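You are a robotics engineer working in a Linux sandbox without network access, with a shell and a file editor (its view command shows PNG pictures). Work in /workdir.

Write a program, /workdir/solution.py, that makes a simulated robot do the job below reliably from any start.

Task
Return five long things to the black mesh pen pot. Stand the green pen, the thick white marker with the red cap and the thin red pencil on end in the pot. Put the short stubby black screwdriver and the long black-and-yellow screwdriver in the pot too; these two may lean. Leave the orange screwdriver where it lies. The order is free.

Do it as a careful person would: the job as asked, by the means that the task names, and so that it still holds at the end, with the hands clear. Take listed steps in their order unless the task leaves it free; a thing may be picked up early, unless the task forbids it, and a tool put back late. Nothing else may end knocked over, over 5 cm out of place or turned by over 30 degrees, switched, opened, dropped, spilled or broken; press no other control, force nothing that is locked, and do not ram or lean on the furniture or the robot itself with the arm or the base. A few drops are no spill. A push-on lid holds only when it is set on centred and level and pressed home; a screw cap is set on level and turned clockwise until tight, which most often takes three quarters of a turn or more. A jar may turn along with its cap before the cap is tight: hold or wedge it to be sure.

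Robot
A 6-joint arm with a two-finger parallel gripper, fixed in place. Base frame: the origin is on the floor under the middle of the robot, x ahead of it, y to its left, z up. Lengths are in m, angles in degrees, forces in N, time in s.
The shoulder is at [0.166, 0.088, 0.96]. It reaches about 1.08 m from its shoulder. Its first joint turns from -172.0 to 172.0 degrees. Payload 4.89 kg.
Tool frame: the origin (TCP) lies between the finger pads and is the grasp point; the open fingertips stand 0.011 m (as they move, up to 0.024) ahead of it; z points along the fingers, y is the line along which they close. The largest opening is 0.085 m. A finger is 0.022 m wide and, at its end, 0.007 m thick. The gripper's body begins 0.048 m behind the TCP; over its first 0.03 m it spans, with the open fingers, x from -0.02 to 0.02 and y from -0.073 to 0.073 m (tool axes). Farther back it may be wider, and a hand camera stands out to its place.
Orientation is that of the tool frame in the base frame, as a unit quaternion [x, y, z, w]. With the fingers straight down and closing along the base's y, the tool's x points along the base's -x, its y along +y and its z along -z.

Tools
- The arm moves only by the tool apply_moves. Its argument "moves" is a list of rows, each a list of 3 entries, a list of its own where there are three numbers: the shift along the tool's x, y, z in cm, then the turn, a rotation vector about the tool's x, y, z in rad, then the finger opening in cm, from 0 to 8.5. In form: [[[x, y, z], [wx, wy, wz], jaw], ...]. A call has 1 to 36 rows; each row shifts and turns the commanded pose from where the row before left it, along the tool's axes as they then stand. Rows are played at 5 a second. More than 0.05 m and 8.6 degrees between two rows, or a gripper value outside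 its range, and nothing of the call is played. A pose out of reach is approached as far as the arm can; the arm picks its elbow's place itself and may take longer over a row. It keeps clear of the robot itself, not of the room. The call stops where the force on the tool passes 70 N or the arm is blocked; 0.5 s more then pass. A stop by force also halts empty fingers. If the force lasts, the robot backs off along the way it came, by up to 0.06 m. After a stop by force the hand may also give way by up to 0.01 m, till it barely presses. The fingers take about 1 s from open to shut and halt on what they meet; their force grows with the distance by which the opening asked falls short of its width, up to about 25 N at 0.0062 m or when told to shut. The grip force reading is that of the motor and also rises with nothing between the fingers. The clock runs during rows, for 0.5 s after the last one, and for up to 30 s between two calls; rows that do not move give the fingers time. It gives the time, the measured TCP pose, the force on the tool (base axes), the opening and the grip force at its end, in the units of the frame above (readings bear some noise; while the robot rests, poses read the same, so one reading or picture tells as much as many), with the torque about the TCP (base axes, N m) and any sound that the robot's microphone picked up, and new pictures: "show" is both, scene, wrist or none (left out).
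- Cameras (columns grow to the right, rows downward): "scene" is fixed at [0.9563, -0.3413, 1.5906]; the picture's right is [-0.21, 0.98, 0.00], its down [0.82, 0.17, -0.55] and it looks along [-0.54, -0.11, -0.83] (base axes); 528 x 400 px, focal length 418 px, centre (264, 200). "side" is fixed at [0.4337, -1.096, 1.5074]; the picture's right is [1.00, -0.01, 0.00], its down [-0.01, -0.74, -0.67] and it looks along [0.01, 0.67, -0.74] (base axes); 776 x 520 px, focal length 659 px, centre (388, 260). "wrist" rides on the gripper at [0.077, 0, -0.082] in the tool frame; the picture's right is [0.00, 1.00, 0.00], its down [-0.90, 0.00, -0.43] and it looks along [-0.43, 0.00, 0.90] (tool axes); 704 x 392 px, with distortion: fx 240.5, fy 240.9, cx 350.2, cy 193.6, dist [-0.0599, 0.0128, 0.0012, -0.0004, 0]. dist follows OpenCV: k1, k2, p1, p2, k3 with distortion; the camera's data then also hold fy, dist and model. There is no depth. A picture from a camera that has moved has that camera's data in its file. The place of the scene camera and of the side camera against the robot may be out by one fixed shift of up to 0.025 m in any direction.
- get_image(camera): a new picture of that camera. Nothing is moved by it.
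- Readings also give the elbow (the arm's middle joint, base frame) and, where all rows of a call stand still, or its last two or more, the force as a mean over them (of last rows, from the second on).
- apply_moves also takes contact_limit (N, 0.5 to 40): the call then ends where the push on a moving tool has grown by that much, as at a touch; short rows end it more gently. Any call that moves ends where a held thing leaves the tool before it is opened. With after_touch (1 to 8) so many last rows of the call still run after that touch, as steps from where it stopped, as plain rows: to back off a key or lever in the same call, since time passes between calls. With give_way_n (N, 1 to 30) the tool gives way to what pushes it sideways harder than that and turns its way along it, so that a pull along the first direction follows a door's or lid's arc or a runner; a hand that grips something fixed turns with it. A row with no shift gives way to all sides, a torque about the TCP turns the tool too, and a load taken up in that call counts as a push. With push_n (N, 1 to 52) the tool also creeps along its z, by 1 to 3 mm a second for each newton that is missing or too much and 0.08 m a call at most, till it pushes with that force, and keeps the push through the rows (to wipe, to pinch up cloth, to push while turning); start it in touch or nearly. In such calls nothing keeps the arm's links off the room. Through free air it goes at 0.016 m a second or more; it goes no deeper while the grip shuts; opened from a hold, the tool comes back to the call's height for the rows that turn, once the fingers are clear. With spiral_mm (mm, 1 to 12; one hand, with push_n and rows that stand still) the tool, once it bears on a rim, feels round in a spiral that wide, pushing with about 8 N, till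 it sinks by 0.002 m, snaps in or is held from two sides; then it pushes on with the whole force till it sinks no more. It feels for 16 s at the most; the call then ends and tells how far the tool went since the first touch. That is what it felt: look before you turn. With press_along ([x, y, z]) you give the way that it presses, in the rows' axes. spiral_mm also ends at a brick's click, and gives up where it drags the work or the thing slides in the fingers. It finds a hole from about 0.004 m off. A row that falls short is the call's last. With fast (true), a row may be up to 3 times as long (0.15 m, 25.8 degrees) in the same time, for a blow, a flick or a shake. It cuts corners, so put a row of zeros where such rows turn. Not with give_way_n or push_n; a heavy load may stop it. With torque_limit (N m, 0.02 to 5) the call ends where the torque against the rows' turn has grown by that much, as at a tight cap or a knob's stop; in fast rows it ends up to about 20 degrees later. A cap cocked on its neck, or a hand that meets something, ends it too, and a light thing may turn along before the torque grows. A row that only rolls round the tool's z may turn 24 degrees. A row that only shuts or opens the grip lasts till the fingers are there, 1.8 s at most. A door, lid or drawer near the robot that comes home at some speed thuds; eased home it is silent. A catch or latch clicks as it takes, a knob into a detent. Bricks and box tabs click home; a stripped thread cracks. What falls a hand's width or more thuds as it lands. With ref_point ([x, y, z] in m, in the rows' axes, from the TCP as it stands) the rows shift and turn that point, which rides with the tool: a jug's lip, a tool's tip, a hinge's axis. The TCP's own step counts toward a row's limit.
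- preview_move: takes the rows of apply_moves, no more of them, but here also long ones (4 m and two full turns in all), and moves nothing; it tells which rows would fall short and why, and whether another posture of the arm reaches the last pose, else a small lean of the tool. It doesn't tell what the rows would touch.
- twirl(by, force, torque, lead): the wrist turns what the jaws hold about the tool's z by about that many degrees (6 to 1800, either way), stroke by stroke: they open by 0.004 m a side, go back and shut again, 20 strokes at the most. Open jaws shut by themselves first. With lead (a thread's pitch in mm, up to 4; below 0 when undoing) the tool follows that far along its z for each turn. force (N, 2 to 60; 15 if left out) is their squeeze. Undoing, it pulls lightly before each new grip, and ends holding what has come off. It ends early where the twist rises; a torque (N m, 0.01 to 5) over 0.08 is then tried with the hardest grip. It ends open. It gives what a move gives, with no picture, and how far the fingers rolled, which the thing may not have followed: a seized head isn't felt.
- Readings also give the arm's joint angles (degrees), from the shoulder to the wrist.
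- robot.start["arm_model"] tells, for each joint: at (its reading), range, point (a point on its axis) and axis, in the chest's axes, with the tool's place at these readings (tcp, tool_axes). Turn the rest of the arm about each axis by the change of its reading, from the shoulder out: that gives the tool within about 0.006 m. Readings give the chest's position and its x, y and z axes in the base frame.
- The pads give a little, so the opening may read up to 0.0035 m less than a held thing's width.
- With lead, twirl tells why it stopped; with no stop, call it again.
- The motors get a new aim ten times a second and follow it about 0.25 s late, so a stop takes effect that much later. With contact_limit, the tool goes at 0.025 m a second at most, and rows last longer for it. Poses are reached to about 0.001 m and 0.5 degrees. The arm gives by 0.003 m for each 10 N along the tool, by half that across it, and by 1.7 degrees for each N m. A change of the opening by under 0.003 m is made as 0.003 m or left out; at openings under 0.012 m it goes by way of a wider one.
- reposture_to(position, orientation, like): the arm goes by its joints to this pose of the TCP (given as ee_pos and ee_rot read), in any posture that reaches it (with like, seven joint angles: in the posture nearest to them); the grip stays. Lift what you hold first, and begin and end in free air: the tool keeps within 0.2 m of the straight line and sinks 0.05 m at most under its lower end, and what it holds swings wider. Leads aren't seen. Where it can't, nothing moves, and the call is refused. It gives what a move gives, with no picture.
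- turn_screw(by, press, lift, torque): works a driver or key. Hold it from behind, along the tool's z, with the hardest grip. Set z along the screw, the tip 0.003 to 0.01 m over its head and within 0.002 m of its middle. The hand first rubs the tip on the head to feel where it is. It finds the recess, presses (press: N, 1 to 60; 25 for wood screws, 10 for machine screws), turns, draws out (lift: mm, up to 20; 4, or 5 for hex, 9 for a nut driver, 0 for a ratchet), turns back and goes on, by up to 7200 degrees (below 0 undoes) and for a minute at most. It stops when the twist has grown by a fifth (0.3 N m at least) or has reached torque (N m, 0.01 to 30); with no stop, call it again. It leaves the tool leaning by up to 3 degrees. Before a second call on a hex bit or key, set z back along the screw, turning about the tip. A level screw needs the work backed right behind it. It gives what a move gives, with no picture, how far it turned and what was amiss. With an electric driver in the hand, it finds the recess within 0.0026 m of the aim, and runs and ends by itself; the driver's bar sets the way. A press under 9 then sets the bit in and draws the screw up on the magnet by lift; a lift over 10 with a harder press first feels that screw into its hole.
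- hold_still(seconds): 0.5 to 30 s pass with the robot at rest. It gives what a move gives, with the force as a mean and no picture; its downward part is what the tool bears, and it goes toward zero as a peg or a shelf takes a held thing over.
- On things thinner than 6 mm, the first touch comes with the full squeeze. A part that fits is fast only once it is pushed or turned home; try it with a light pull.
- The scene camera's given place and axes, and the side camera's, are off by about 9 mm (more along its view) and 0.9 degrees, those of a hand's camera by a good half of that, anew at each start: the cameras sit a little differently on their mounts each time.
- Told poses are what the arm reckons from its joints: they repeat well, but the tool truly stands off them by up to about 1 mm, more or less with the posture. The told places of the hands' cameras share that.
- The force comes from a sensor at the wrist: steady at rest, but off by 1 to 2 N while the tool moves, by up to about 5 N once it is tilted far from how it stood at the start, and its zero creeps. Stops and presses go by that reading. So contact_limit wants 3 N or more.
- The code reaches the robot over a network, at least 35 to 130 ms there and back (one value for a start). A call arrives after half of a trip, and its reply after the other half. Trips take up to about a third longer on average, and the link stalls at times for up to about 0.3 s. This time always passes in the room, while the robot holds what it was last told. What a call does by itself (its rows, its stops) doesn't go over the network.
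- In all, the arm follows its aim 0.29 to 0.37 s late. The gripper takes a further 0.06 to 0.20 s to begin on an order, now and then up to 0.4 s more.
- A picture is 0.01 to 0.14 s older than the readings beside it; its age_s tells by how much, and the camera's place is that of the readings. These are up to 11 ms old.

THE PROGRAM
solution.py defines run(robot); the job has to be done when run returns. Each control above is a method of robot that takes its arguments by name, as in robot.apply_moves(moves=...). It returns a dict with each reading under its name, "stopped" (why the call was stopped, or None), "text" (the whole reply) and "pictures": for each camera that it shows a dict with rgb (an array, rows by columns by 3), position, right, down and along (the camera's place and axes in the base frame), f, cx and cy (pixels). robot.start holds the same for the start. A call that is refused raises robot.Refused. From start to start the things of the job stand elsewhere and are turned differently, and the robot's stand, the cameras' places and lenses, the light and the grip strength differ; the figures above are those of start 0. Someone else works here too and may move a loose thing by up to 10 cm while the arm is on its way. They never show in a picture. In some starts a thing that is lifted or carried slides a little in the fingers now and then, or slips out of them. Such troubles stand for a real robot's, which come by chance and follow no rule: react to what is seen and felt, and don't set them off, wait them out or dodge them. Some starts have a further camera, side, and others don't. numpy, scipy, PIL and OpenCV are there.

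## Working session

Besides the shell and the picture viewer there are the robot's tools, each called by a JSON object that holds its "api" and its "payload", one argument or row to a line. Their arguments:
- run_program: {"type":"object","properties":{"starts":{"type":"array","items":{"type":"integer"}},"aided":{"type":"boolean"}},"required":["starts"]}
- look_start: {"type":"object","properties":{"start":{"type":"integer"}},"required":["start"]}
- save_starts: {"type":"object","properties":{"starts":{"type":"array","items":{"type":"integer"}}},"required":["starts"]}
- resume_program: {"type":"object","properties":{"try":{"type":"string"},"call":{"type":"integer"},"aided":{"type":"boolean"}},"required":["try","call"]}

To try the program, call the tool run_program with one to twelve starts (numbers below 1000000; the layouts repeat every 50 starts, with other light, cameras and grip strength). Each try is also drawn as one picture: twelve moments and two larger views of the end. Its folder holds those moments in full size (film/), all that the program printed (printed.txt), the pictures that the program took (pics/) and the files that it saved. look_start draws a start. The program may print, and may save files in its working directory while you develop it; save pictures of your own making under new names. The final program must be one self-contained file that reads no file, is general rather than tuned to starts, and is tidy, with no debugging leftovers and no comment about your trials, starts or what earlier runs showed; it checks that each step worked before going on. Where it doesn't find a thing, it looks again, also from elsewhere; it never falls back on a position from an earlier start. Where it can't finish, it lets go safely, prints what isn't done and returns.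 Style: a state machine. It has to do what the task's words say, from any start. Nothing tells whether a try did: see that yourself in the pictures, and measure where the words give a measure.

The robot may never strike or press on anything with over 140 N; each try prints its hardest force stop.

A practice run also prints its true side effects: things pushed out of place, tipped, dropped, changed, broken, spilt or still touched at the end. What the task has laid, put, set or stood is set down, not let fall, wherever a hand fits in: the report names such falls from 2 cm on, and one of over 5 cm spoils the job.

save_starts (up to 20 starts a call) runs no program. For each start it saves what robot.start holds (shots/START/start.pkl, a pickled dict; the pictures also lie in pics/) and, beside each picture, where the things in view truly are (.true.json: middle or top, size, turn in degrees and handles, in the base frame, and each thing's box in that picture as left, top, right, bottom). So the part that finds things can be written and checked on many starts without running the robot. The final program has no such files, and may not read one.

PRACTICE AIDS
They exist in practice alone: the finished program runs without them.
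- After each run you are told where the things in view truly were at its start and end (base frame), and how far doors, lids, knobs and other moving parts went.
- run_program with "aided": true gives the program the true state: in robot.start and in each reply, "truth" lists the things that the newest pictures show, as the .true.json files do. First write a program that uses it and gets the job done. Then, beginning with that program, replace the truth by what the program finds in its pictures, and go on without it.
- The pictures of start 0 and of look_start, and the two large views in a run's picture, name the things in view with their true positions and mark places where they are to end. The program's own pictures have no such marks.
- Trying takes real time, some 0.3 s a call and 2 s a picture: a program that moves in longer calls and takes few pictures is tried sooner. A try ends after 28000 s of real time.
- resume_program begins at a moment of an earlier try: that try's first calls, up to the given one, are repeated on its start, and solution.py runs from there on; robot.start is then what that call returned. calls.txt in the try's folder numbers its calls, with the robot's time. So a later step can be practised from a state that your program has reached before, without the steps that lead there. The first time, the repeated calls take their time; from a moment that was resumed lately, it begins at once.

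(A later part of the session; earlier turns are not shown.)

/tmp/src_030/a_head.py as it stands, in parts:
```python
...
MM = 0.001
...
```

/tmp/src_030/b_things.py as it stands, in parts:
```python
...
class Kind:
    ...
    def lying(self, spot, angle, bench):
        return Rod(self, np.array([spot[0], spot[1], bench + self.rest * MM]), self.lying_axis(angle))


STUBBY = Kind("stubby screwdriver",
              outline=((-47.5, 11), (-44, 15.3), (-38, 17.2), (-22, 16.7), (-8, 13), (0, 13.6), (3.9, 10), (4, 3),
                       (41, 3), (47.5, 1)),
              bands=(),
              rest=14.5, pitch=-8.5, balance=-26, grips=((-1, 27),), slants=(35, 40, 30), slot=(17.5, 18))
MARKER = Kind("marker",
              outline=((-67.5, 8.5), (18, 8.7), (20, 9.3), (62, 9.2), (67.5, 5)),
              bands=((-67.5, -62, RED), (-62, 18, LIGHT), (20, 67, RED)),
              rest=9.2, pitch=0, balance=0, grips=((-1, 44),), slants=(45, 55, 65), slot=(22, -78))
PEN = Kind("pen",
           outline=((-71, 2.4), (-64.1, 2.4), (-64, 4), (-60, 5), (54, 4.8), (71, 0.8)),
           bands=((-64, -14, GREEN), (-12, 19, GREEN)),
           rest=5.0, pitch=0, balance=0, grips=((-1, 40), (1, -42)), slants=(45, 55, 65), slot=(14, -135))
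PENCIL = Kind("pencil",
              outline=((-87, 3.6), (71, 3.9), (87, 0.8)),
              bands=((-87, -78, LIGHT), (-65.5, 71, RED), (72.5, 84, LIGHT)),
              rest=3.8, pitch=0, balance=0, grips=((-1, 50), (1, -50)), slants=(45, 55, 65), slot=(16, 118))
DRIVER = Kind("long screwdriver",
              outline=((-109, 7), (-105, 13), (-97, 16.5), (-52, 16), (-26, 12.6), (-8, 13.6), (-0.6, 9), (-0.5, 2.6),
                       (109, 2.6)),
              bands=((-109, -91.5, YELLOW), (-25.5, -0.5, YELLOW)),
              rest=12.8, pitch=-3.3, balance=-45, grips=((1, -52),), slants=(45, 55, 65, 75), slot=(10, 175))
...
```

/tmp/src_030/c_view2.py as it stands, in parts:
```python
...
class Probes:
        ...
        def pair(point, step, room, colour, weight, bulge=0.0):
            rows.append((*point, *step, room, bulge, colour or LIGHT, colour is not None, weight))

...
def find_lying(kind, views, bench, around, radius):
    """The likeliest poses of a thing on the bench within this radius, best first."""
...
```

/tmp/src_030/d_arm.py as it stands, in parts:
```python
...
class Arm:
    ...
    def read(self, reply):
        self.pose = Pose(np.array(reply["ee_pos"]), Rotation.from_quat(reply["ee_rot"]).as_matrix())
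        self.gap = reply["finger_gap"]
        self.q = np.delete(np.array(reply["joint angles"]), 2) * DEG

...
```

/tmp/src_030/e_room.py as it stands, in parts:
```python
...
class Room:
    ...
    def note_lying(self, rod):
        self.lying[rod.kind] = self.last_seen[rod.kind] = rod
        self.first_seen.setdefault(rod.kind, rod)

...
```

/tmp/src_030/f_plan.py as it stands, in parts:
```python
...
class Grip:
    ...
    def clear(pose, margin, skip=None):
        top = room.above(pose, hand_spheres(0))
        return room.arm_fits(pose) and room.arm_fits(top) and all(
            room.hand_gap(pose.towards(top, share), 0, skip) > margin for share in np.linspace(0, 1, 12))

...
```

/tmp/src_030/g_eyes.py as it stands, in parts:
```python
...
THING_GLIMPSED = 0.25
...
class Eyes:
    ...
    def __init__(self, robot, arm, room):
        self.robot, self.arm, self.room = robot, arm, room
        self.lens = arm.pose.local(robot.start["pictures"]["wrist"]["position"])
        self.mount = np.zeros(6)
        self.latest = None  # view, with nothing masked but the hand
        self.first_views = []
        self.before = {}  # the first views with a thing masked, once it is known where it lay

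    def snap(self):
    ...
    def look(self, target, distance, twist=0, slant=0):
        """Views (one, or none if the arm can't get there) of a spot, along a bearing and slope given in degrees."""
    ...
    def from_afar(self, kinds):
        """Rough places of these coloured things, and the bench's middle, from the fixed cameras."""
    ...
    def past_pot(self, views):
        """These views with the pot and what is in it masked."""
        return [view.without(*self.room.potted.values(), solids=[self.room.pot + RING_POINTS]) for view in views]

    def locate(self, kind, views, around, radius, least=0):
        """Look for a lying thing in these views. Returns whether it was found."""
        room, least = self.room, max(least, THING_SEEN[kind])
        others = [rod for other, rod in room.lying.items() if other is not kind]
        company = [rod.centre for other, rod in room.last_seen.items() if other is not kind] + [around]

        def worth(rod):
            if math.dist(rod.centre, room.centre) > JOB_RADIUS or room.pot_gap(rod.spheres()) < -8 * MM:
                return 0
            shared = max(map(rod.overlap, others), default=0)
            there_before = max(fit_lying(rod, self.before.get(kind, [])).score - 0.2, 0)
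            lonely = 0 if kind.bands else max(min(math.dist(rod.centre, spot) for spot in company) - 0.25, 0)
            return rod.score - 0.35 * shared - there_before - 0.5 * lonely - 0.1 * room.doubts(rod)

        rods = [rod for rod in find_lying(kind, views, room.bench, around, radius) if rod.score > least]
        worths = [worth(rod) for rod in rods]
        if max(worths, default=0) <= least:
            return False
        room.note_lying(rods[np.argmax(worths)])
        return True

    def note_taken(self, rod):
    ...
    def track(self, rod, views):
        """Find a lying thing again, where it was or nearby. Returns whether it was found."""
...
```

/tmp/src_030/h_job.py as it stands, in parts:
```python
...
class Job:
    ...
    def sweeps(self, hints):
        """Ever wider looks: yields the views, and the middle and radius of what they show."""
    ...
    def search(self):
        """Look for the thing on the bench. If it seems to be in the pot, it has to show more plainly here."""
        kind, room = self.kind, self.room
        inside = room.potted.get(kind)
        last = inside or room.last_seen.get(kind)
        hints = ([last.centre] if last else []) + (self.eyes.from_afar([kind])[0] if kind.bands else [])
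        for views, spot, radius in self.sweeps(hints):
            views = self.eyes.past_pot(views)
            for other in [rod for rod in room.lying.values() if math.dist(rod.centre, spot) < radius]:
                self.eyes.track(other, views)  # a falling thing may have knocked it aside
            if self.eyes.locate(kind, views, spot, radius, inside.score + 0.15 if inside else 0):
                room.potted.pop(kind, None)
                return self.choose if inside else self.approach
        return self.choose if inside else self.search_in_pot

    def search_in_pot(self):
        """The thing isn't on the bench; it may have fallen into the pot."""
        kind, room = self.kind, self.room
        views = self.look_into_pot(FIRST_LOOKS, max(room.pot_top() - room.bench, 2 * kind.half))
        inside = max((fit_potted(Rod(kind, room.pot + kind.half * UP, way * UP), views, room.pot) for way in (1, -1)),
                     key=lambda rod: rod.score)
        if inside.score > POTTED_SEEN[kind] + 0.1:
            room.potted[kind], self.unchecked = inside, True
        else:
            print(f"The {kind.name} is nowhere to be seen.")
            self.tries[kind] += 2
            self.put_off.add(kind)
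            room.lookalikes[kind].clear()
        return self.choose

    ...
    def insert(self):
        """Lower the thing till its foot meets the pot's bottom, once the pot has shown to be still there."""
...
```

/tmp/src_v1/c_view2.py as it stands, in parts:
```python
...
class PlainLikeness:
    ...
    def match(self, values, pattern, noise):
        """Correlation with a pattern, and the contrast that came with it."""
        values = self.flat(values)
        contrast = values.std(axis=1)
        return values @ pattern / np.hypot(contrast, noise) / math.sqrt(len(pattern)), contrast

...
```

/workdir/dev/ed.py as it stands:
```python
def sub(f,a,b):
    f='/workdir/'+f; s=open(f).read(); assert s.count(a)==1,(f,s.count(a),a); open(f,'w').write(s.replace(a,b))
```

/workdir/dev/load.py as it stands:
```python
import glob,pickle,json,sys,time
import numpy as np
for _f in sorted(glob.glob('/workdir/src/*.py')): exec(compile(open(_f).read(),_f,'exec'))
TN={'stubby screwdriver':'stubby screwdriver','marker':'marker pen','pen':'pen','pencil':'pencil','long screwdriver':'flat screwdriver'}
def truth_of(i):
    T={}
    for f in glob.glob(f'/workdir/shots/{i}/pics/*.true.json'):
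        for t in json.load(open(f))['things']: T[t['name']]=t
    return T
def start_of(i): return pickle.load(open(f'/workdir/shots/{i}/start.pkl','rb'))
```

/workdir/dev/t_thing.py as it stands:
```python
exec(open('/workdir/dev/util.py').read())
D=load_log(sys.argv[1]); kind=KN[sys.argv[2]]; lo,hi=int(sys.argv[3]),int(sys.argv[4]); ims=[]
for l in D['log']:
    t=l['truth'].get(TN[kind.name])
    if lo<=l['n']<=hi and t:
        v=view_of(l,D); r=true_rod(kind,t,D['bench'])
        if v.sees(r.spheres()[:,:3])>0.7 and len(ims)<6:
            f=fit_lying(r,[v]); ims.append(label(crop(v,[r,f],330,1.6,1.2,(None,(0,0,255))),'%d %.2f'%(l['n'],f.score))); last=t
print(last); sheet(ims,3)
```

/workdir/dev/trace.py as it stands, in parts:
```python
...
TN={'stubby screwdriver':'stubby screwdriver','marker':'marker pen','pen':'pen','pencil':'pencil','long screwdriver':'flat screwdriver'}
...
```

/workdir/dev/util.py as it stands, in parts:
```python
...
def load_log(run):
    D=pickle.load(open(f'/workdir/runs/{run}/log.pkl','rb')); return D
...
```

```bash
cd /workdir && python3 - <<'E'
import sys; sys.path.insert(0,'dev')
from ed import sub
sub('src/g_eyes.py','''        rods = [rod for rod in find_lying(kind, views, room.bench, around, radius) if rod.score > least]
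        worths = [worth(rod) for rod in rods]
        if max(worths, default=0) <= least:
            return False
        room.note_lying(rods[np.argmax(worths)])
        return True
''','''        rods = [rod for rod in find_lying(kind, views, room.bench, around, radius) if rod.score > THING_GLIMPSED]
        rods = sorted(((worth(rod), rod) for rod in rods), key=lambda pair: -pair[0])
        if rods and rods[0][0] > least:
            room.note_lying(rods[0][1])
            return True
        self.glimpses += [pair for pair in rods if pair[0] > THING_GLIMPSED]
        return False

    def look_closer(self, kind, least):
        """Look from near by at the likeliest places where a thing showed faintly. Returns whether it was found."""
        spots = []
        for _, rod in sorted(self.glimpses, key=lambda pair: -pair[0]):
            if rod.kind is kind and all(math.dist(rod.centre, spot) > 0.04 for spot in spots):
                spots.append(rod.centre)
        return any(self.locate(kind, self.look(spot, 0.2, twist), spot, 0.05, least)
                   for spot in spots[:2] for twist in (0, -70, 70))
''')
sub('src/g_eyes.py','''        self.first_views = []
''','''        self.first_views = []
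        self.glimpses = []  # fits that weren't good enough, each after its worth
''')
s=open('src/h_job.py').read()
a=s.index('        for views, spot, radius in self.sweeps(hints):\n            views'); b=s.index('    def search_in_pot')
s=s[:a]+'''        eyes.glimpses.clear()
        for views, spot, radius in self.sweeps(hints):
            views = eyes.past_pot(views)
            for other in [rod for rod in room.lying.values() if math.dist(rod.centre, spot) < radius]:
                eyes.track(other, views)  # a falling thing may have knocked it aside
            if eyes.locate(kind, views, spot, radius, least):
                break
        if kind in room.lying or eyes.look_closer(kind, least):
            room.potted.pop(kind, None)
            return self.choose if inside else self.approach
        return self.choose if inside else self.search_in_pot

'''+s[b:]
s=s.replace('''        kind, room = self.kind, self.room
        inside = room.potted.get(kind)
''','''        kind, room, eyes = self.kind, self.room, self.eyes
        inside = room.potted.get(kind)
        least = inside.score + 0.15 if inside else 0
''').replace("(self.eyes.from_afar([kind])[0] if kind.bands","(eyes.from_afar([kind])[0] if kind.bands")
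open('src/h_job.py','w').write(s)
E
sed -n '/def search(self)/,/def search_in_pot/p' src/h_job.py; grep -n "lying.pop\|in room.lying\|in self.lying" src/*.py; sh dev/mk.sh; python3 dev/lint.py
```

```text
    def search(self):
        """Look for the thing on the bench. If it seems to be in the pot, it has to show more plainly here."""
        kind, room, eyes = self.kind, self.room, self.eyes
        inside = room.potted.get(kind)
        least = inside.score + 0.15 if inside else 0
        last = inside or room.last_seen.get(kind)
        hints = ([last.centre] if last else []) + (eyes.from_afar([kind])[0] if kind.bands else [])
        eyes.glimpses.clear()
        for views, spot, radius in self.sweeps(hints):
            views = eyes.past_pot(views)
            for other in [rod for rod in room.lying.values() if math.dist(rod.centre, spot) < radius]:
                eyes.track(other, views)  # a falling thing may have knocked it aside
            if eyes.locate(kind, views, spot, radius, least):
                break
        if kind in room.lying or eyes.look_closer(kind, least):
            room.potted.pop(kind, None)
            return self.choose if inside else self.approach
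        return self.choose if inside else self.search_in_pot

    def search_in_pot(self):
src/e_room.py:41:        self.lookalikes[kind].append(self.lying.pop(kind))
src/g_eyes.py:78:        others = [rod for other, rod in room.lying.items() if other is not kind]
src/h_job.py:88:        return self.approach if self.kind in room.lying else self.search
src/h_job.py:135:            for other in [rod for rod in room.lying.values() if math.dist(rod.centre, spot) < radius]:
src/h_job.py:139:        if kind in room.lying or eyes.look_closer(kind, least):
unused ['__init__']
1775 lines
```

{"api": "run_program", "payload": {
  "starts": [112,118,119,120,121,122,123,124,125,126],
  "aided": true
}}

```text
start 112: the program ran to its end; ended at 396 s after 203 calls; force stops 0; side effects: none; picture: runs/031_start112/film.png
truly, at the start (base frame, m): pen middle [0.717, -0.295, 0.755], turned -9.0 degrees; pen pot middle [0.451, -0.735, 0.799], turned 178.0 degrees; marker pen middle [0.775, -0.484, 0.759], turned 1.0 degrees; pencil middle [0.591, -0.41, 0.754], turned -46.0 degrees; stubby screwdriver middle [0.377, -0.483, 0.766], turned -179.0 degrees; flat screwdriver middle [0.25, -0.585, 0.765], turned -180.0 degrees; parts scale tare button middle [0.035, -0.634, 0.769], slid to -0.0 (shut 0.0, open 0.002); parts scale middle [0.09, -0.72, 0.759], turned 180.0 degrees
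truly, at the end (base frame, m): pen middle [0.431, -0.723, 0.824], turned 144.0 degrees; pen pot middle [0.452, -0.737, 0.799], turned 179.0 degrees; marker pen middle [0.433, -0.746, 0.821], turned -66.0 degrees; pencil middle [0.467, -0.71, 0.839], turned 76.0 degrees; stubby screwdriver middle [0.462, -0.75, 0.801], turned 131.0 degrees; flat screwdriver middle [0.434, -0.702, 0.857], turned -63.0 degrees; blue backup stick middle [0.537, -0.775, 0.754], turned -70.0 degrees; orange rescue stick middle [0.527, -0.822, 0.754], turned -105.0 degrees; cross screwdriver middle [0.288, -0.935, 0.765], turned -94.0 degrees; white data plug at the switch middle [0.465, -0.926, 0.765], turned -180.0 degrees; red power slider middle [0.4, -0.99, 0.783], slid to 0.011 (shut 0.0, open 0.011); network switch middle [0.45, -0.973, 0.765], turned -180.0 degrees; memory card middle [0.604, -0.728, 0.751], turned 162.0 degrees; memory card middle [0.598, -0.678, 0.751], turned -140.0 degrees; pliers middle [0.151, -0.902, 0.758], turned 168.0 degrees; spare drive middle [0.6, -0.788, 0.751], turned -156.0 degrees
truly, parts that move: parts scale tare button slides from 0 (shut) to 2 (open) mm: -0 at the start, -0 to -0 on the way, -0 at the end; Alt Gr key slides from 0 (shut) to 2 (open) mm: -0 at the start, -0 to -0 on the way, -0 at the end; right Ctrl key slides from 0 (shut) to 2 (open) mm: -0 at the start, -0 to -0 on the way, -0 at the end; space bar slides from 0 (shut) to 2 (open) mm: -0 at the start, -0 to -0 on the way, -0 at the end; Comma key slides from 0 (shut) to 2 (open) mm: -0 at the start, -0 to -0 on the way, -0 at the end; full stop key slides from 0 (shut) to 2 (open) mm: -0 at the start, -0 to -0 on the way, -0 at the end; M key slides from 0 (shut) to 2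 (open) mm: -0 at the start, -0 to -0 on the way, -0 at the end; Slash key slides from 0 (shut) to 2 (open) mm: -0 at the start, -0 to -0 on the way, -0 at the end
carry: stopped in row 15: the held thing left the tool; the commanded pose is now the measured one

start 118: the program ran to its end; ended at 499 s after 258 calls; force stops 0; side effects: none; picture: runs/031_start118/film.png
truly, at the start (base frame, m): pen middle [0.862, -0.372, 0.755], turned 53.0 degrees; pen pot middle [0.337, -0.757, 0.799], turned -174.0 degrees; marker pen middle [0.825, -0.473, 0.759], turned 8.0 degrees; pencil middle [0.601, -0.381, 0.754], turned 72.0 degrees; stubby screwdriver middle [0.39, -0.534, 0.766], turned 104.0 degrees; flat screwdriver middle [0.403, -0.637, 0.765], turned 12.0 degrees
truly, at the end (base frame, m): pen middle [0.32, -0.738, 0.824], turned -53.0 degrees; pen pot middle [0.338, -0.758, 0.799], turned -174.0 degrees; marker pen middle [0.32, -0.77, 0.821], turned -74.0 degrees; pencil middle [0.359, -0.735, 0.839], turned 51.0 degrees; stubby screwdriver middle [0.348, -0.769, 0.801], turned 116.0 degrees; flat screwdriver middle [0.34, -0.721, 0.86], turned -117.0 degrees; parts scale middle [0.19, -0.77, 0.759], turned 180.0 degrees; pliers middle [0.251, -0.952, 0.758], turned 168.0 degrees; nut middle [0.002, -0.698, 0.768], turned -180.0 degrees; steel parts dish middle [-0.02, -0.71, 0.771], turned 180.0 degrees; cross screwdriver middle [0.388, -0.985, 0.765], turned -94.0 degrees; sponge middle [-0.035, -0.85, 0.766]; empty tape core middle [0.25, -1.05, 0.759], turned 180.0 degrees; insulating tape middle [0.315, -1.065, 0.759], turned 180.0 degrees
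truly, parts that move: Alt Gr key slides from 0 (shut) to 2 (open) mm: -0 at the start, -0 to -0 on the way, -0 at the end; space bar slides from 0 (shut) to 2 (open) mm: -0 at the start, -0 to -0 on the way, -0 at the end; left arrow key slides from 0 (shut) to 2 (open) mm: -0 at the start, -0 to -0 on the way, -0 at the end; right Ctrl key slides from 0 (shut) to 2 (open) mm: -0 at the start, -0 to -0 on the way, -0 at the end; down arrow key slides from 0 (shut) to 2 (open) mm: -0 at the start, -0 to -0 on the way, -0 at the end; Alt key slides from 0 (shut) to 2 (open) mm: -0 at the start, -0 to -0 on the way, -0 at the end; right arrow key slides from 0 (shut) to 2 (open) mm: -0 at the start, -0 to -0 on the way, -0 at the end; up arrow key slides from 0 (shut) to 2 (open) mm: -0 at the start, -0 to -0 on the way, -0 at the end
take: stopped in row 8: the held thing left the tool; the commanded pose is now the measured one
take: stopped in row 4: the held thing left the tool; the commanded pose is now the measured one

start 119: the program ran to its end; ended at 396 s after 204 calls; force stops 0; side effects: none; picture: runs/031_start119/film.png
truly, at the start (base frame, m): pen middle [0.575, -0.456, 0.755], turned 123.0 degrees; pen pot middle [0.406, -0.709, 0.799], turned -33.0 degrees; marker pen middle [0.75, -0.39, 0.759], turned 109.0 degrees; pencil middle [0.521, -0.595, 0.754], turned -18.0 degrees; stubby screwdriver middle [0.474, -0.399, 0.766], turned -84.0 degrees; flat screwdriver middle [0.29, -0.592, 0.765], turned 99.0 degrees
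truly, at the end (base frame, m): pen middle [0.39, -0.695, 0.823], turned 126.0 degrees; pen pot middle [0.41, -0.713, 0.799], turned -35.0 degrees; marker pen middle [0.388, -0.722, 0.821], turned -67.0 degrees; pencil middle [0.427, -0.687, 0.839], turned -105.0 degrees; stubby screwdriver middle [0.418, -0.726, 0.801], turned 119.0 degrees; flat screwdriver middle [0.4, -0.677, 0.859], turned -84.0 degrees; parts scale middle [0.14, -0.72, 0.759], turned 180.0 degrees; cross screwdriver middle [0.338, -0.935, 0.765], turned -94.0 degrees; pliers middle [0.201, -0.902, 0.758], turned 168.0 degrees; parts scale tare button middle [0.085, -0.634, 0.769], slid to -0.0 (shut 0.0, open 0.002); blue backup stick middle [0.587, -0.775, 0.754], turned -70.0 degrees; orange rescue stick middle [0.577, -0.822, 0.754], turned -105.0 degrees; red power slider middle [0.45, -0.99, 0.783], slid to 0.011 (shut 0.0, open 0.011); white data plug at the switch middle [0.515, -0.926, 0.765], turned -180.0 degrees; insulating tape middle [0.265, -1.015, 0.759], turned 180.0 degrees; empty tape core middle [0.2, -1.0, 0.759], turned 180.0 degrees
truly, parts that move: right arrow key slides from 0 (shut) to 2 (open) mm: -0 at the start, -0 to -0 on the way, -0 at the end; down arrow key slides from 0 (shut) to 2 (open) mm: -0 at the start, -0 to -0 on the way, -0 at the end; left arrow key slides from 0 (shut) to 2 (open) mm: -0 at the start, -0 to -0 on the way, -0 at the end; up arrow key slides from 0 (shut) to 2 (open) mm: -0 at the start, -0 to -0 on the way, -0 at the end; right Ctrl key slides from 0 (shut) to 2 (open) mm: -0 at the start, -0 to -0 on the way, -0 at the end; Alt Gr key slides from 0 (shut) to 2 (open) mm: -0 at the start, -0 to -0 on the way, -0 at the end; right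 Shift key slides from 0 (shut) to 2 (open) mm: -0 at the start, -0 to -0 on the way, -0 at the end; parts scale tare button slides from 0 (shut) to 2 (open) mm: -0 at the start, -0 to -0 on the way, -0 at the end
take: stopped in row 5: the held thing left the tool; the commanded pose is now the measured one
carry: stopped in row 8: the held thing left the tool; the commanded pose is now the measured one

start 120: the program ran to its end; ended at 334 s after 171 calls; force stops 0; side effects: none; picture: runs/031_start120/film.png
truly, at the start (base frame, m): pen middle [0.31, 0.757, 0.755], turned 146.0 degrees; pen pot middle [0.711, 0.283, 0.799], turned -146.0 degrees; marker pen middle [0.313, 0.585, 0.759], turned 147.0 degrees; pencil middle [0.457, 0.435, 0.754], turned -104.0 degrees; stubby screwdriver middle [0.289, 0.275, 0.766], turned 121.0 degrees; flat screwdriver middle [0.499, 0.255, 0.765], turned 180.0 degrees
truly, at the end (base frame, m): pen middle [0.692, 0.269, 0.824], turned -139.0 degrees; pen pot middle [0.713, 0.286, 0.799], turned -147.0 degrees; marker pen middle [0.722, 0.269, 0.821], turned -34.0 degrees; pencil middle [0.69, 0.307, 0.84], turned 148.0 degrees; stubby screwdriver middle [0.725, 0.295, 0.801], turned -149.0 degrees; flat screwdriver middle [0.674, 0.279, 0.857], turned 3.0 degrees; parts scale middle [0.67, 0.09, 0.759], turned -90.0 degrees; pliers middle [0.852, 0.151, 0.758], turned -102.0 degrees; parts scale tare button middle [0.584, 0.035, 0.769], slid to -0.0 (shut 0.0, open 0.002); cross screwdriver middle [0.885, 0.288, 0.765], turned -4.0 degrees; empty tape core middle [0.95, 0.15, 0.759], turned -90.0 degrees; insulating tape middle [0.965, 0.215, 0.759], turned -90.0 degrees; red power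 slider middle [0.94, 0.4, 0.783], slid to 0.011 (shut 0.0, open 0.011); nut middle [0.598, -0.098, 0.768], turned -90.0 degrees; bolt middle [1.101, 0.283, 1.008], turned -95.0 degrees; nut middle [0.63, -0.124, 0.768], turned -65.0 degrees
truly, parts that move: Alt Gr key slides from 0 (shut) to 2 (open) mm: -0 at the start, -0 to -0 on the way, -0 at the end; right Ctrl key slides from 0 (shut) to 2 (open) mm: -0 at the start, -0 to -0 on the way, -0 at the end; space bar slides from 0 (shut) to 2 (open) mm: -0 at the start, -0 to -0 on the way, -0 at the end; right arrow key slides from 0 (shut) to 2 (open) mm: -0 at the start, -0 to -0 on the way, -0 at the end; up arrow key slides from 0 (shut) to 2 (open) mm: -0 at the start, -0 to -0 on the way, -0 at the end; M key slides from 0 (shut) to 2 (open) mm: -0 at the start, -0 to -0 on the way, -0 at the end; Comma key slides from 0 (shut) to 2 (open) mm: -0 at the start, -0 to -0 on the way, -0 at the end; N key slides from 0 (shut) to 2 (open) mm: -0 at the start, -0 to -0 on the way, -0 at the end

start 121: the program ran to its end; ended at 321 s after 165 calls; force stops 0; side effects: none; picture: runs/031_start121/film.png
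truly, at the start (base frame, m): pen middle [0.816, -0.544, 0.755], turned 2.0 degrees; pen pot middle [0.464, -0.849, 0.799], turned -13.0 degrees; marker pen middle [0.516, -0.378, 0.759], turned 169.0 degrees; pencil middle [0.54, -0.485, 0.754], turned 1.0 degrees; stubby screwdriver middle [0.381, -0.543, 0.766], turned -15.0 degrees; flat screwdriver middle [0.3, -0.635, 0.765], turned -180.0 degrees; parts scale tare button middle [0.085, -0.684, 0.769], slid to -0.0 (shut 0.0, open 0.002)
truly, at the end (base frame, m): pen middle [0.445, -0.834, 0.823], turned -68.0 degrees; pen pot middle [0.465, -0.851, 0.799], turned -13.0 degrees; marker pen middle [0.444, -0.863, 0.821], turned -68.0 degrees; pencil middle [0.483, -0.826, 0.839], turned 64.0 degrees; stubby screwdriver middle [0.474, -0.864, 0.801], turned 123.0 degrees; flat screwdriver middle [0.458, -0.813, 0.859], turned -93.0 degrees; cross screwdriver middle [0.338, -0.985, 0.765], turned -94.0 degrees; red power slider middle [0.45, -1.04, 0.783], slid to 0.011 (shut 0.0, open 0.011); white data plug at the switch middle [0.515, -0.976, 0.765], turned -180.0 degrees; pliers middle [0.201, -0.952, 0.758], turned 168.0 degrees; orange rescue stick middle [0.577, -0.872, 0.754], turned -105.0 degrees; network switch middle [0.5, -1.023, 0.765], turned -180.0 degrees; blue backup stick middle [0.587, -0.825, 0.754], turned -70.0 degrees; bolt middle [0.333, -1.201, 1.008], turned 175.0 degrees; parts scale middle [0.14, -0.77, 0.759], turned 180.0 degrees; insulating tape middle [0.265, -1.065, 0.759], turned 180.0 degrees
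truly, parts that move: parts scale tare button slides from 0 (shut) to 2 (open) mm: -0 at the start, -0 to -0 on the way, -0 at the end; down arrow key slides from 0 (shut) to 2 (open) mm: -0 at the start, -0 to -0 on the way, -0 at the end; left arrow key slides from 0 (shut) to 2 (open) mm: -0 at the start, -0 to -0 on the way, -0 at the end; right arrow key slides from 0 (shut) to 2 (open) mm: -0 at the start, -0 to -0 on the way, -0 at the end; right Ctrl key slides from 0 (shut) to 2 (open) mm: -0 at the start, -0 to -0 on the way, -0 at the end; up arrow key slides from 0 (shut) to 2 (open) mm: -0 at the start, -0 to -0 on the way, -0 at the end; Alt Gr key slides from 0 (shut) to 2 (open) mm: -0 at the start, -0 to -0 on the way, -0 at the end; Slash key slides from 0 (shut) to 2 (open) mm: -0 at the start, -0 to -0 on the way, -0 at the end

start 122: the program ran to its end; ended at 421 s after 208 calls; force stops 0; side effects: none; picture: runs/031_start122/film.png
truly, at the start (base frame, m): pen middle [0.673, -0.434, 0.755], turned -136.0 degrees; pen pot middle [0.574, -0.675, 0.799], turned -175.0 degrees; marker pen middle [0.667, -0.512, 0.759], turned -178.0 degrees; pencil middle [0.334, -0.476, 0.754], turned -171.0 degrees; stubby screwdriver middle [0.421, -0.344, 0.766], turned -113.0 degrees; flat screwdriver middle [0.415, -0.642, 0.765], turned -72.0 degrees
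truly, at the end (base frame, m): pen middle [0.549, -0.666, 0.824], turned 142.0 degrees; pen pot middle [0.575, -0.676, 0.799], turned -175.0 degrees; marker pen middle [0.559, -0.692, 0.821], turned -57.0 degrees; pencil middle [0.587, -0.647, 0.839], turned 71.0 degrees; stubby screwdriver middle [0.587, -0.687, 0.801], turned 134.0 degrees; flat screwdriver middle [0.555, -0.649, 0.859], turned -71.0 degrees; memory card middle [0.648, -0.678, 0.751], turned -140.0 degrees; memory card middle [0.654, -0.728, 0.751], turned 162.0 degrees; blue backup stick middle [0.587, -0.775, 0.754], turned -70.0 degrees; spare drive middle [0.65, -0.788, 0.751], turned -156.0 degrees; orange rescue stick middle [0.577, -0.822, 0.754], turned -105.0 degrees; brass spacer middle [0.665, -0.832, 0.753], turned -20.0 degrees; brass spacer middle [0.643, -0.847, 0.753], turned -75.0 degrees; brass spacer middle [0.662, -0.862, 0.753], turned -160.0 degrees; brass spacer middle [0.628, -0.875, 0.753], turned -118.0 degrees; right arrow key middle [0.89, -0.743, 0.762], slid to -0.0 (shut 0.0, open 0.002)
truly, parts that move: right arrow key slides from 0 (shut) to 2 (open) mm: -0 at the start, -0 to -0 on the way, -0 at the end; down arrow key slides from 0 (shut) to 2 (open) mm: -0 at the start, -0 to -0 on the way, -0 at the end; left arrow key slides from 0 (shut) to 2 (open) mm: -0 at the start, -0 to -0 on the way, -0 at the end; up arrow key slides from 0 (shut) to 2 (open) mm: -0 at the start, -0 to -0 on the way, -0 at the end; right Shift key slides from 0 (shut) to 2 (open) mm: -0 at the start, -0 to -0 on the way, -0 at the end; right Ctrl key slides from 0 (shut) to 2 (open) mm: -0 at the start, -0 to -0 on the way, -0 at the end; parts scale tare button slides from 0 (shut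) to 2 (open) mm: -0 at the start, -0 to -0 on the way, -0 at the end; red power slider slides from 0 (shut) to 11 (open) mm: 11 at the start, 11 to 11 on the way, 11 at the end
take: stopped in row 8: the held thing left the tool; the commanded pose is now the measured one

start 123: the program ran to its end; ended at 1620 s after 747 calls; force stops 0; side effects: backup stick was pushed out of place; picture: runs/031_start123/film.png
truly, at the start (base frame, m): pen middle [0.774, -0.324, 0.755], turned 51.0 degrees; pen pot middle [0.409, -0.761, 0.799], turned 71.0 degrees; marker pen middle [0.62, -0.343, 0.759], turned -2.0 degrees; pencil middle [0.398, -0.394, 0.754], turned -44.0 degrees; stubby screwdriver middle [0.428, -0.597, 0.766], turned -23.0 degrees; flat screwdriver middle [0.286, -0.606, 0.765], turned 76.0 degrees
truly, at the end (base frame, m): pen middle [0.391, -0.74, 0.824], turned 127.0 degrees; pen pot middle [0.41, -0.759, 0.799], turned 64.0 degrees; marker pen middle [0.392, -0.771, 0.821], turned 130.0 degrees; pencil middle [0.423, -0.731, 0.839], turned 88.0 degrees; stubby screwdriver middle [0.573, -0.801, 0.76], turned 77.0 degrees; flat screwdriver middle [0.443, -0.762, 0.86], turned 160.0 degrees; cross screwdriver middle [0.338, -0.935, 0.765], turned -94.0 degrees; parts scale middle [0.14, -0.72, 0.759], turned 180.0 degrees; pliers middle [0.201, -0.902, 0.758], turned 168.0 degrees; parts scale tare button middle [0.085, -0.634, 0.769], slid to -0.0 (shut 0.0, open 0.002); red power slider middle [0.45, -0.99, 0.783], slid to 0.011 (shut 0.0, open 0.011); white data plug at the switch middle [0.515, -0.926, 0.765], turned -180.0 degrees; insulating tape middle [0.265, -1.015, 0.759], turned 180.0 degrees;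 empty tape core middle [0.2, -1.0, 0.759], turned 180.0 degrees; network switch middle [0.5, -0.973, 0.765], turned -180.0 degrees; bolt middle [0.333, -1.151, 1.008], turned 175.0 degrees
truly, parts that move: right Ctrl key slides from 0 (shut) to 2 (open) mm: -0 at the start, -0 to -0 on the way, -0 at the end; Alt Gr key slides from 0 (shut) to 2 (open) mm: -0 at the start, -0 to -0 on the way, -0 at the end; right Shift key slides from 0 (shut) to 2 (open) mm: -0 at the start, -0 to -0 on the way, -0 at the end; Slash key slides from 0 (shut) to 2 (open) mm: -0 at the start, -0 to -0 on the way, -0 at the end; full stop key slides from 0 (shut) to 2 (open) mm: -0 at the start, -0 to -0 on the way, -0 at the end; Comma key slides from 0 (shut) to 2 (open) mm: -0 at the start, -0 to -0 on the way, -0 at the end; space bar slides from 0 (shut) to 2 (open) mm: -0 at the start, -0 to -0 on the way, -0 at the end; down arrow key slides from 0 (shut) to 2 (open) mm: -0 at the start, -0 to -0 on the way, -0 at the end
take: stopped in row 4: the held thing left the tool; the commanded pose is now the measured one
carry: stopped in row 8: the held thing left the tool; the commanded pose is now the measured one
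approach: the stubby screwdriver is not where it was seen
approach: the stubby screwdriver is not where it was seen
The stubby screwdriver is nowhere to be seen.
insert: stopped in row 7: the held thing left the tool; the commanded pose is now the measured one
approach: the stubby screwdriver is not where it was seen
approach: the stubby screwdriver is not where it was seen
The stubby screwdriver is nowhere to be seen.
straighten: stopped in row 11: the held thing left the tool; the commanded pose is now the measured one
The stubby screwdriver is nowhere to be seen.
The stubby screwdriver is nowhere to be seen.
approach: the stubby screwdriver is not where it was seen
The stubby screwdriver is nowhere to be seen.
Not done: the stubby screwdriver is not in the pot.

start 124: the program ran to its end; ended at 429 s after 231 calls; force stops 0; side effects: none; picture: runs/031_start124/film.png
truly, at the start (base frame, m): pen middle [0.837, -0.518, 0.755], turned 19.0 degrees; pen pot middle [0.403, -0.824, 0.799], turned 2.0 degrees; marker pen middle [0.663, -0.586, 0.759], turned 103.0 degrees; pencil middle [0.534, -0.46, 0.754], turned -173.0 degrees; stubby screwdriver middle [0.506, -0.385, 0.766], turned 42.0 degrees; flat screwdriver middle [0.282, -0.653, 0.765], turned -87.0 degrees; parts scale tare button middle [0.085, -0.684, 0.769], slid to -0.0 (shut 0.0, open 0.002)
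truly, at the end (base frame, m): pen middle [0.393, -0.804, 0.824], turned -63.0 degrees; pen pot middle [0.407, -0.828, 0.799], turned 1.0 degrees; marker pen middle [0.385, -0.83, 0.821], turned -90.0 degrees; pencil middle [0.428, -0.806, 0.839], turned 53.0 degrees; stubby screwdriver middle [0.414, -0.841, 0.801], turned 126.0 degrees; flat screwdriver middle [0.41, -0.79, 0.859], turned -71.0 degrees; cross screwdriver middle [0.338, -0.985, 0.765], turned -94.0 degrees; pliers middle [0.2, -0.952, 0.758], turned 168.0 degrees; parts scale middle [0.14, -0.77, 0.759], turned 180.0 degrees; red power slider middle [0.45, -1.04, 0.783], slid to 0.011 (shut 0.0, open 0.011); parts scale tare button middle [0.085, -0.684, 0.769], slid to -0.0 (shut 0.0, open 0.002); insulating tape middle [0.265, -1.065, 0.759], turned 180.0 degrees; white data plug at the switch middle [0.515, -0.976, 0.765], turned 180.0 degrees; orange rescue stick middle [0.577, -0.872, 0.754], turned -105.0 degrees; network switch middle [0.5, -1.023, 0.765], turned 180.0 degrees; blue backup stick middle [0.587, -0.825, 0.754], turned -70.0 degrees
truly, parts that move: parts scale tare button slides from 0 (shut) to 2 (open) mm: -0 at the start, -0 to -0 on the way, -0 at the end; right arrow key slides from 0 (shut) to 2 (open) mm: -0 at the start, -0 to -0 on the way, -0 at the end; right Ctrl key slides from 0 (shut) to 2 (open) mm: -0 at the start, -0 to -0 on the way, -0 at the end; Alt Gr key slides from 0 (shut) to 2 (open) mm: -0 at the start, -0 to -0 on the way, -0 at the end; space bar slides from 0 (shut) to 2 (open) mm: -0 at the start, -0 to -0 on the way, -0 at the end; Slash key slides from 0 (shut) to 2 (open) mm: -0 at the start, -0 to -0 on the way, -0 at the end; full stop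 key slides from 0 (shut) to 2 (open) mm: -0 at the start, -0 to -0 on the way, -0 at the end; Comma key slides from 0 (shut) to 2 (open) mm: -0 at the start, -0 to -0 on the way, -0 at the end
carry: stopped in row 8: the held thing left the tool; the commanded pose is now the measured one
lay: stopped in row 3: the held thing left the tool; the commanded pose is now the measured one
carry: stopped in row 6: the held thing left the tool; the commanded pose is now the measured one

start 125: the program ran to its end; ended at 400 s after 206 calls; force stops 0; side effects: none; picture: runs/031_start125/film.png
truly, at the start (base frame, m): pen middle [0.83, -0.418, 0.755], turned 116.0 degrees; pen pot middle [0.292, -0.757, 0.799], turned 171.0 degrees; marker pen middle [0.573, -0.313, 0.759], turned 17.0 degrees; pencil middle [0.398, -0.401, 0.754], turned 146.0 degrees; stubby screwdriver middle [0.529, -0.625, 0.766], turned -61.0 degrees; flat screwdriver middle [0.39, -0.597, 0.765], turned 101.0 degrees; parts scale tare button middle [0.035, -0.634, 0.769], slid to -0.0 (shut 0.0, open 0.002); parts scale middle [0.09, -0.72, 0.759], turned 180.0 degrees
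truly, at the end (base frame, m): pen middle [0.271, -0.742, 0.824], turned 124.0 degrees; pen pot middle [0.293, -0.758, 0.799], turned 171.0 degrees; marker pen middle [0.272, -0.767, 0.821], turned -80.0 degrees; pencil middle [0.312, -0.733, 0.839], turned 58.0 degrees; stubby screwdriver middle [0.299, -0.772, 0.801], turned 115.0 degrees; flat screwdriver middle [0.285, -0.721, 0.858], turned -79.0 degrees; blue backup stick middle [0.537, -0.775, 0.754], turned -70.0 degrees; orange rescue stick middle [0.527, -0.822, 0.754], turned -105.0 degrees; cross screwdriver middle [0.288, -0.935, 0.765], turned -94.0 degrees; white data plug at the switch middle [0.465, -0.926, 0.765], turned -180.0 degrees; red power slider middle [0.4, -0.99, 0.783], slid to 0.011 (shut 0.0, open 0.011); network switch middle [0.45, -0.973, 0.765], turned -180.0 degrees; spare drive middle [0.6, -0.788, 0.751], turned -156.0 degrees; memory card middle [0.604, -0.728, 0.751], turned 162.0 degrees; memory card middle [0.598, -0.678, 0.751], turned -140.0 degrees; pliers middle [0.151, -0.902, 0.758], turned 168.0 degrees
truly, parts that move: parts scale tare button slides from 0 (shut) to 2 (open) mm: -0 at the start, -0 to -0 on the way, -0 at the end; space bar slides from 0 (shut) to 2 (open) mm: -0 at the start, -0 to -0 on the way, -0 at the end; Alt Gr key slides from 0 (shut) to 2 (open) mm: -0 at the start, -0 to -0 on the way, -0 at the end; Alt key slides from 0 (shut) to 2 (open) mm: -0 at the start, -0 to -0 on the way, -0 at the end; right Ctrl key slides from 0 (shut) to 2 (open) mm: -0 at the start, -0 to -0 on the way, -0 at the end; left arrow key slides from 0 (shut) to 2 (open) mm: -0 at the start, -0 to -0 on the way, -0 at the end; N key slides from 0 (shut) to 2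 (open) mm: -0 at the start, -0 to -0 on the way, -0 at the end; B key slides from 0 (shut) to 2 (open) mm: -0 at the start, -0 to -0 on the way, -0 at the end
take: stopped in row 5: the held thing left the tool; the commanded pose is now the measured one

start 126: the program ran to its end; ended at 461 s after 231 calls; force stops 0; side effects: none; picture: runs/031_start126/film.png
truly, at the start (base frame, m): pen middle [0.693, -0.396, 0.755], turned 36.0 degrees; pen pot middle [0.316, -0.673, 0.799], turned 139.0 degrees; marker pen middle [0.427, -0.411, 0.759], turned 92.0 degrees; pencil middle [0.233, -0.461, 0.754], turned -1.0 degrees; stubby screwdriver middle [0.5, -0.518, 0.766], turned -71.0 degrees; flat screwdriver middle [0.25, -0.585, 0.765], turned -180.0 degrees
truly, at the end (base frame, m): pen middle [0.292, -0.672, 0.822], turned -150.0 degrees; pen pot middle [0.317, -0.674, 0.799], turned 139.0 degrees; marker pen middle [0.3, -0.682, 0.822], turned -63.0 degrees; pencil middle [0.337, -0.649, 0.839], turned 73.0 degrees; stubby screwdriver middle [0.327, -0.687, 0.801], turned 120.0 degrees; flat screwdriver middle [0.303, -0.637, 0.852], turned -56.0 degrees; parts scale middle [0.09, -0.72, 0.759], turned 180.0 degrees; parts scale tare button middle [0.035, -0.634, 0.769], slid to -0.0 (shut 0.0, open 0.002); pliers middle [0.151, -0.902, 0.758], turned 168.0 degrees; cross screwdriver middle [0.288, -0.935, 0.765], turned -94.0 degrees; nut middle [-0.098, -0.648, 0.768], turned -180.0 degrees; steel parts dish middle [-0.12, -0.66, 0.771], turned 180.0 degrees; blue backup stick middle [0.537, -0.775, 0.754], turned -70.0 degrees; nut middle [-0.124, -0.68, 0.768], turned -155.0 degrees; orange rescue stick middle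 [0.527, -0.822, 0.754], turned -105.0 degrees; empty tape core middle [0.15, -1.0, 0.759], turned 180.0 degrees
truly, parts that move: right arrow key slides from 0 (shut) to 2 (open) mm: -0 at the start, -0 to -0 on the way, -0 at the end; down arrow key slides from 0 (shut) to 2 (open) mm: -0 at the start, -0 to -0 on the way, -0 at the end; left arrow key slides from 0 (shut) to 2 (open) mm: -0 at the start, -0 to -0 on the way, -0 at the end; up arrow key slides from 0 (shut) to 2 (open) mm: -0 at the start, -0 to -0 on the way, -0 at the end; right Ctrl key slides from 0 (shut) to 2 (open) mm: -0 at the start, -0 to -0 on the way, -0 at the end; Alt Gr key slides from 0 (shut) to 2 (open) mm: -0 at the start, -0 to -0 on the way, -0 at the end; right Shift key slides from 0 (shut) to 2 (open) mm: -0 at the start, -0 to -0 on the way, -0 at the end; parts scale tare button slides from 0 (shut) to 2 (open) mm: -0 at the start, -0 to -0 on the way, -0 at the end
```

```bash
cd /workdir && grep -n "TROUBLE\|stub" runs/031_start123/trace.txt | cut -c1-175 | head -24; python3 dev/t_thing.py 031_start123 "stubby screwdriver" 49 110
```

```text
6:  20    35 survey   locate stub 0.63 [ 0.429 -0.6  ] err 2 -3 -1 yaw 0
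8:  22    58 approach locate stub 0.77 [ 0.429 -0.601] err 3 -3 -0 yaw 1
9:  25    63 approach locate stub 0.71 [ 0.428 -0.6  ] err 2 -3 -1 yaw 1
10:  26    65 approach stub end 1 slant 90 potting 0 -> take
12:  31    74 take     TROUBLE stub Trouble('stopped in row 4: the held thing left the tool; the commanded pose is now the measured one') gap 0.0 at [ 0.404 -0.591  0.864]
15:  37    84 search   locate stub 0.71 [ 0.425 -0.6  ] err 3 -3 -0 yaw 2
16:  39    93 approach locate stub 0.76 [ 0.426 -0.6  ] err 3 -3 -0 yaw 1
17:  42    98 approach locate stub 0.74 [ 0.425 -0.6  ] err 2 -3 -1 yaw -1
18:  43   101 approach stub end 1 slant 90 potting 0 -> take
22:  57   131 approach locate stub NO [0.33, 0.26, 0.14]
23:  60   137 approach locate stub 0.72 [ 0.425 -0.599] err 1 -2 -1 yaw -2
24:  61   140 approach stub end -1 slant 35 potting 1 -> take
27:  67   151 carry    TROUBLE stub Trouble('stopped in row 8: the held thing left the tool; the commanded pose is now the measured one') gap 0.0 at [ 0.474 -0.661  0.929]
30:  73   160 search   locate stub NO [0.39, 0.37, 0.34]
35:  87   190 search   locate stub NO [0.37, 0.36, 0.35]
40: 105   233 search   locate stub 0.48 [ 0.158 -0.221] err -499 -504 -69 yaw -176
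41: 107   246 approach locate stub NO [0.34, 0.31, 0.28]
42: 107   246 approach TROUBLE stub Trouble('the stubby screwdriver is not where it was seen') gap 24.1 at [ 0.151 -0.268  0.884]
44: 111   252 search   locate stub 0.48 [ 0.282 -0.275] err -175 575 -21 yaw -65
45: 113   258 approach locate stub 0.48 [ 0.254 -0.277] err -189 584 -23 yaw -64
46: 113   258 approach stub end -1 slant 35 potting 1 -> recover
47: 115   262 approach locate stub NO [0.43, 0.37, 0.36]
48: 115   262 approach TROUBLE stub Trouble('the stubby screwdriver is not where it was seen') gap 24.1 at [ 0.299 -0.266  0.885]
50: 119   271 search   locate stub NO [0.43, 0.4, 0.33]
{'name': 'stubby screwdriver', 'centre': [0.573, -0.801, 0.76], 'size': [0.095, 0.036, 0.033], 'yaw': 77.0, 'tilt': 154, 'foot_top_z': [0.727, 0.792], 'handles': [[0.568, -0.826, 0.766]]}
```

View /workdir/dev/a.png

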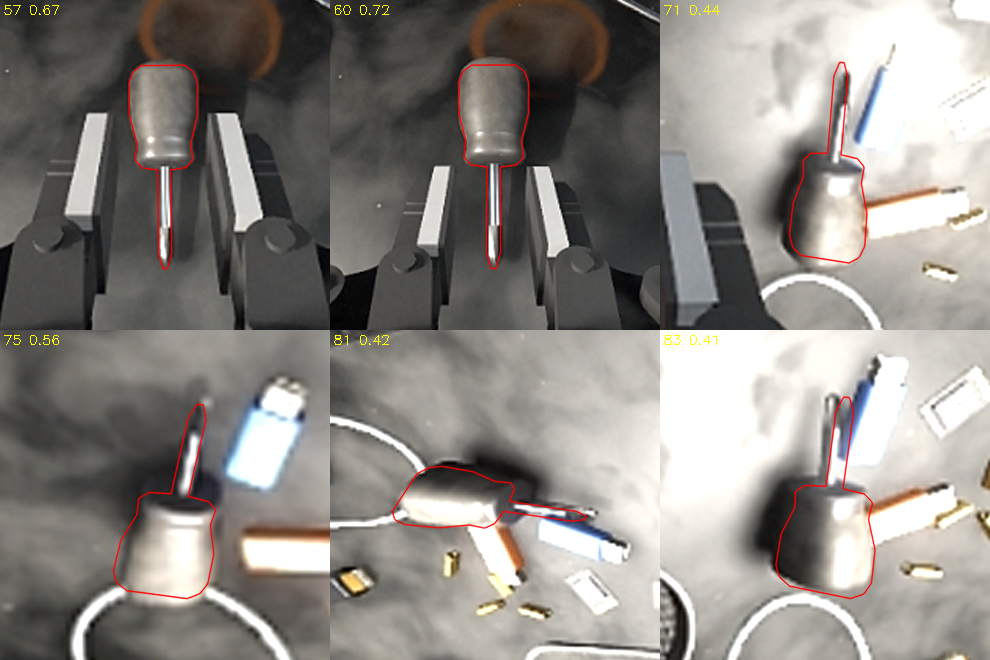

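```bash
cd /workdir && cat > dev/t_falls.py <<'E'
exec(open('/workdir/dev/util.py').read())
import re,collections
SH={'stub':STUBBY,'mark':MARKER,'pen':PEN,'pncl':PENCIL,'drvr':DRIVER}; rows=[]
for f in sorted(glob.glob('/workdir/runs/0[23]*/trace.txt')):
    ev=[re.match(r'\s*(\d+)\s+\d+ (\w+)\s+TROUBLE (\w+) .*left the tool.* at \[(.*)\]',l) for l in open(f)]; ev=[e for e in ev if e]
    if not ev: continue
    try: D=load_log(f.split('/')[-2])
    except Exception: continue
    for e in ev:
        n,st,k,p=int(e[1]),e[2],SH[e[3]],np.array(list(map(float,e[4].split())))
        t=next((l['truth'][TN[k.name]] for l in D['log'] if l['n']>n and TN[k.name] in l['truth']),None)
        if t: rows.append((st,e[3],p[2]-.75,math.dist(p[:2],t['centre'][:2]),t['centre'][2]-.75-k.rest*MM,f.split('/')[-2],n))
pickle.dump(rows,open('/tmp/falls.pkl','wb'))
for key in (0,1):
  G=collections.defaultdict(list)
  for r in rows: G[r[key]].append(r)
  for g,R in G.items():
    d=np.array([r[3] for r in R]); print(g,len(R),'z %.2f'%np.mean([r[2] for r in R]),'dist med %.2f p90 %.2f max %.2f'%(np.median(d),np.percentile(d,90),d.max()),'>0.14:',(d>.14).sum(),'off level',sum(abs(r[4])>.005 for r in R))
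for lo,hi in((0,.1),(.1,.14),(.14,.18),(.18,.22),(.22,.5)):
    d=np.array([r[3] for r in rows if lo<=r[2]<hi]); print(lo,hi,len(d),len(d) and (np.median(d).round(2),(d>.14).sum()))
print([(r[0],r[1],round(r[2],2),round(r[3],2),round(r[4],3),r[5][:3]+r[5][9:]) for r in rows if r[3]>.14])
E
python3 dev/t_falls.py
```

```text
take 52 z 0.13 dist med 0.05 p90 0.08 max 0.12 >0.14: 0 off level 0
carry 26 z 0.23 dist med 0.06 p90 0.14 max 0.26 >0.14: 3 off level 2
lay 11 z 0.13 dist med 0.07 p90 0.16 max 0.37 >0.14: 3 off level 1
insert 3 z 0.29 dist med 0.05 p90 0.08 max 0.08 >0.14: 0 off level 2
straighten 1 z 0.21 dist med 0.08 p90 0.08 max 0.08 >0.14: 0 off level 1
pncl 18 z 0.20 dist med 0.05 p90 0.08 max 0.09 >0.14: 0 off level 2
mark 21 z 0.15 dist med 0.06 p90 0.09 max 0.12 >0.14: 0 off level 2
stub 21 z 0.13 dist med 0.06 p90 0.16 max 0.37 >0.14: 3 off level 1
drvr 16 z 0.20 dist med 0.07 p90 0.15 max 0.26 >0.14: 3 off level 0
pen 17 z 0.17 dist med 0.06 p90 0.09 max 0.13 >0.14: 0 off level 1
0 0.1 14 (np.float64(0.06), np.int64(0))
0.1 0.14 32 (np.float64(0.05), np.int64(1))
0.14 0.18 10 (np.float64(0.08), np.int64(2))
0.18 0.22 17 (np.float64(0.05), np.int64(2))
0.22 0.5 20 (np.float64(0.06), np.int64(1))
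[('lay', 'stub', np.float64(0.13), 0.37, -0.748, '02273'), ('lay', 'stub', np.float64(0.15), 0.16, -0.002, '02373'), ('carry', 'drvr', np.float64(0.2), 0.14, -0.005, '02788'), ('carry', 'stub', np.float64(0.18), 0.17, -0.004, '031123'), ('lay', 'drvr', np.float64(0.22), 0.15, 0.002, '031124'), ('carry', 'drvr', np.float64(0.25), 0.26, -0.001, '031124')]
```

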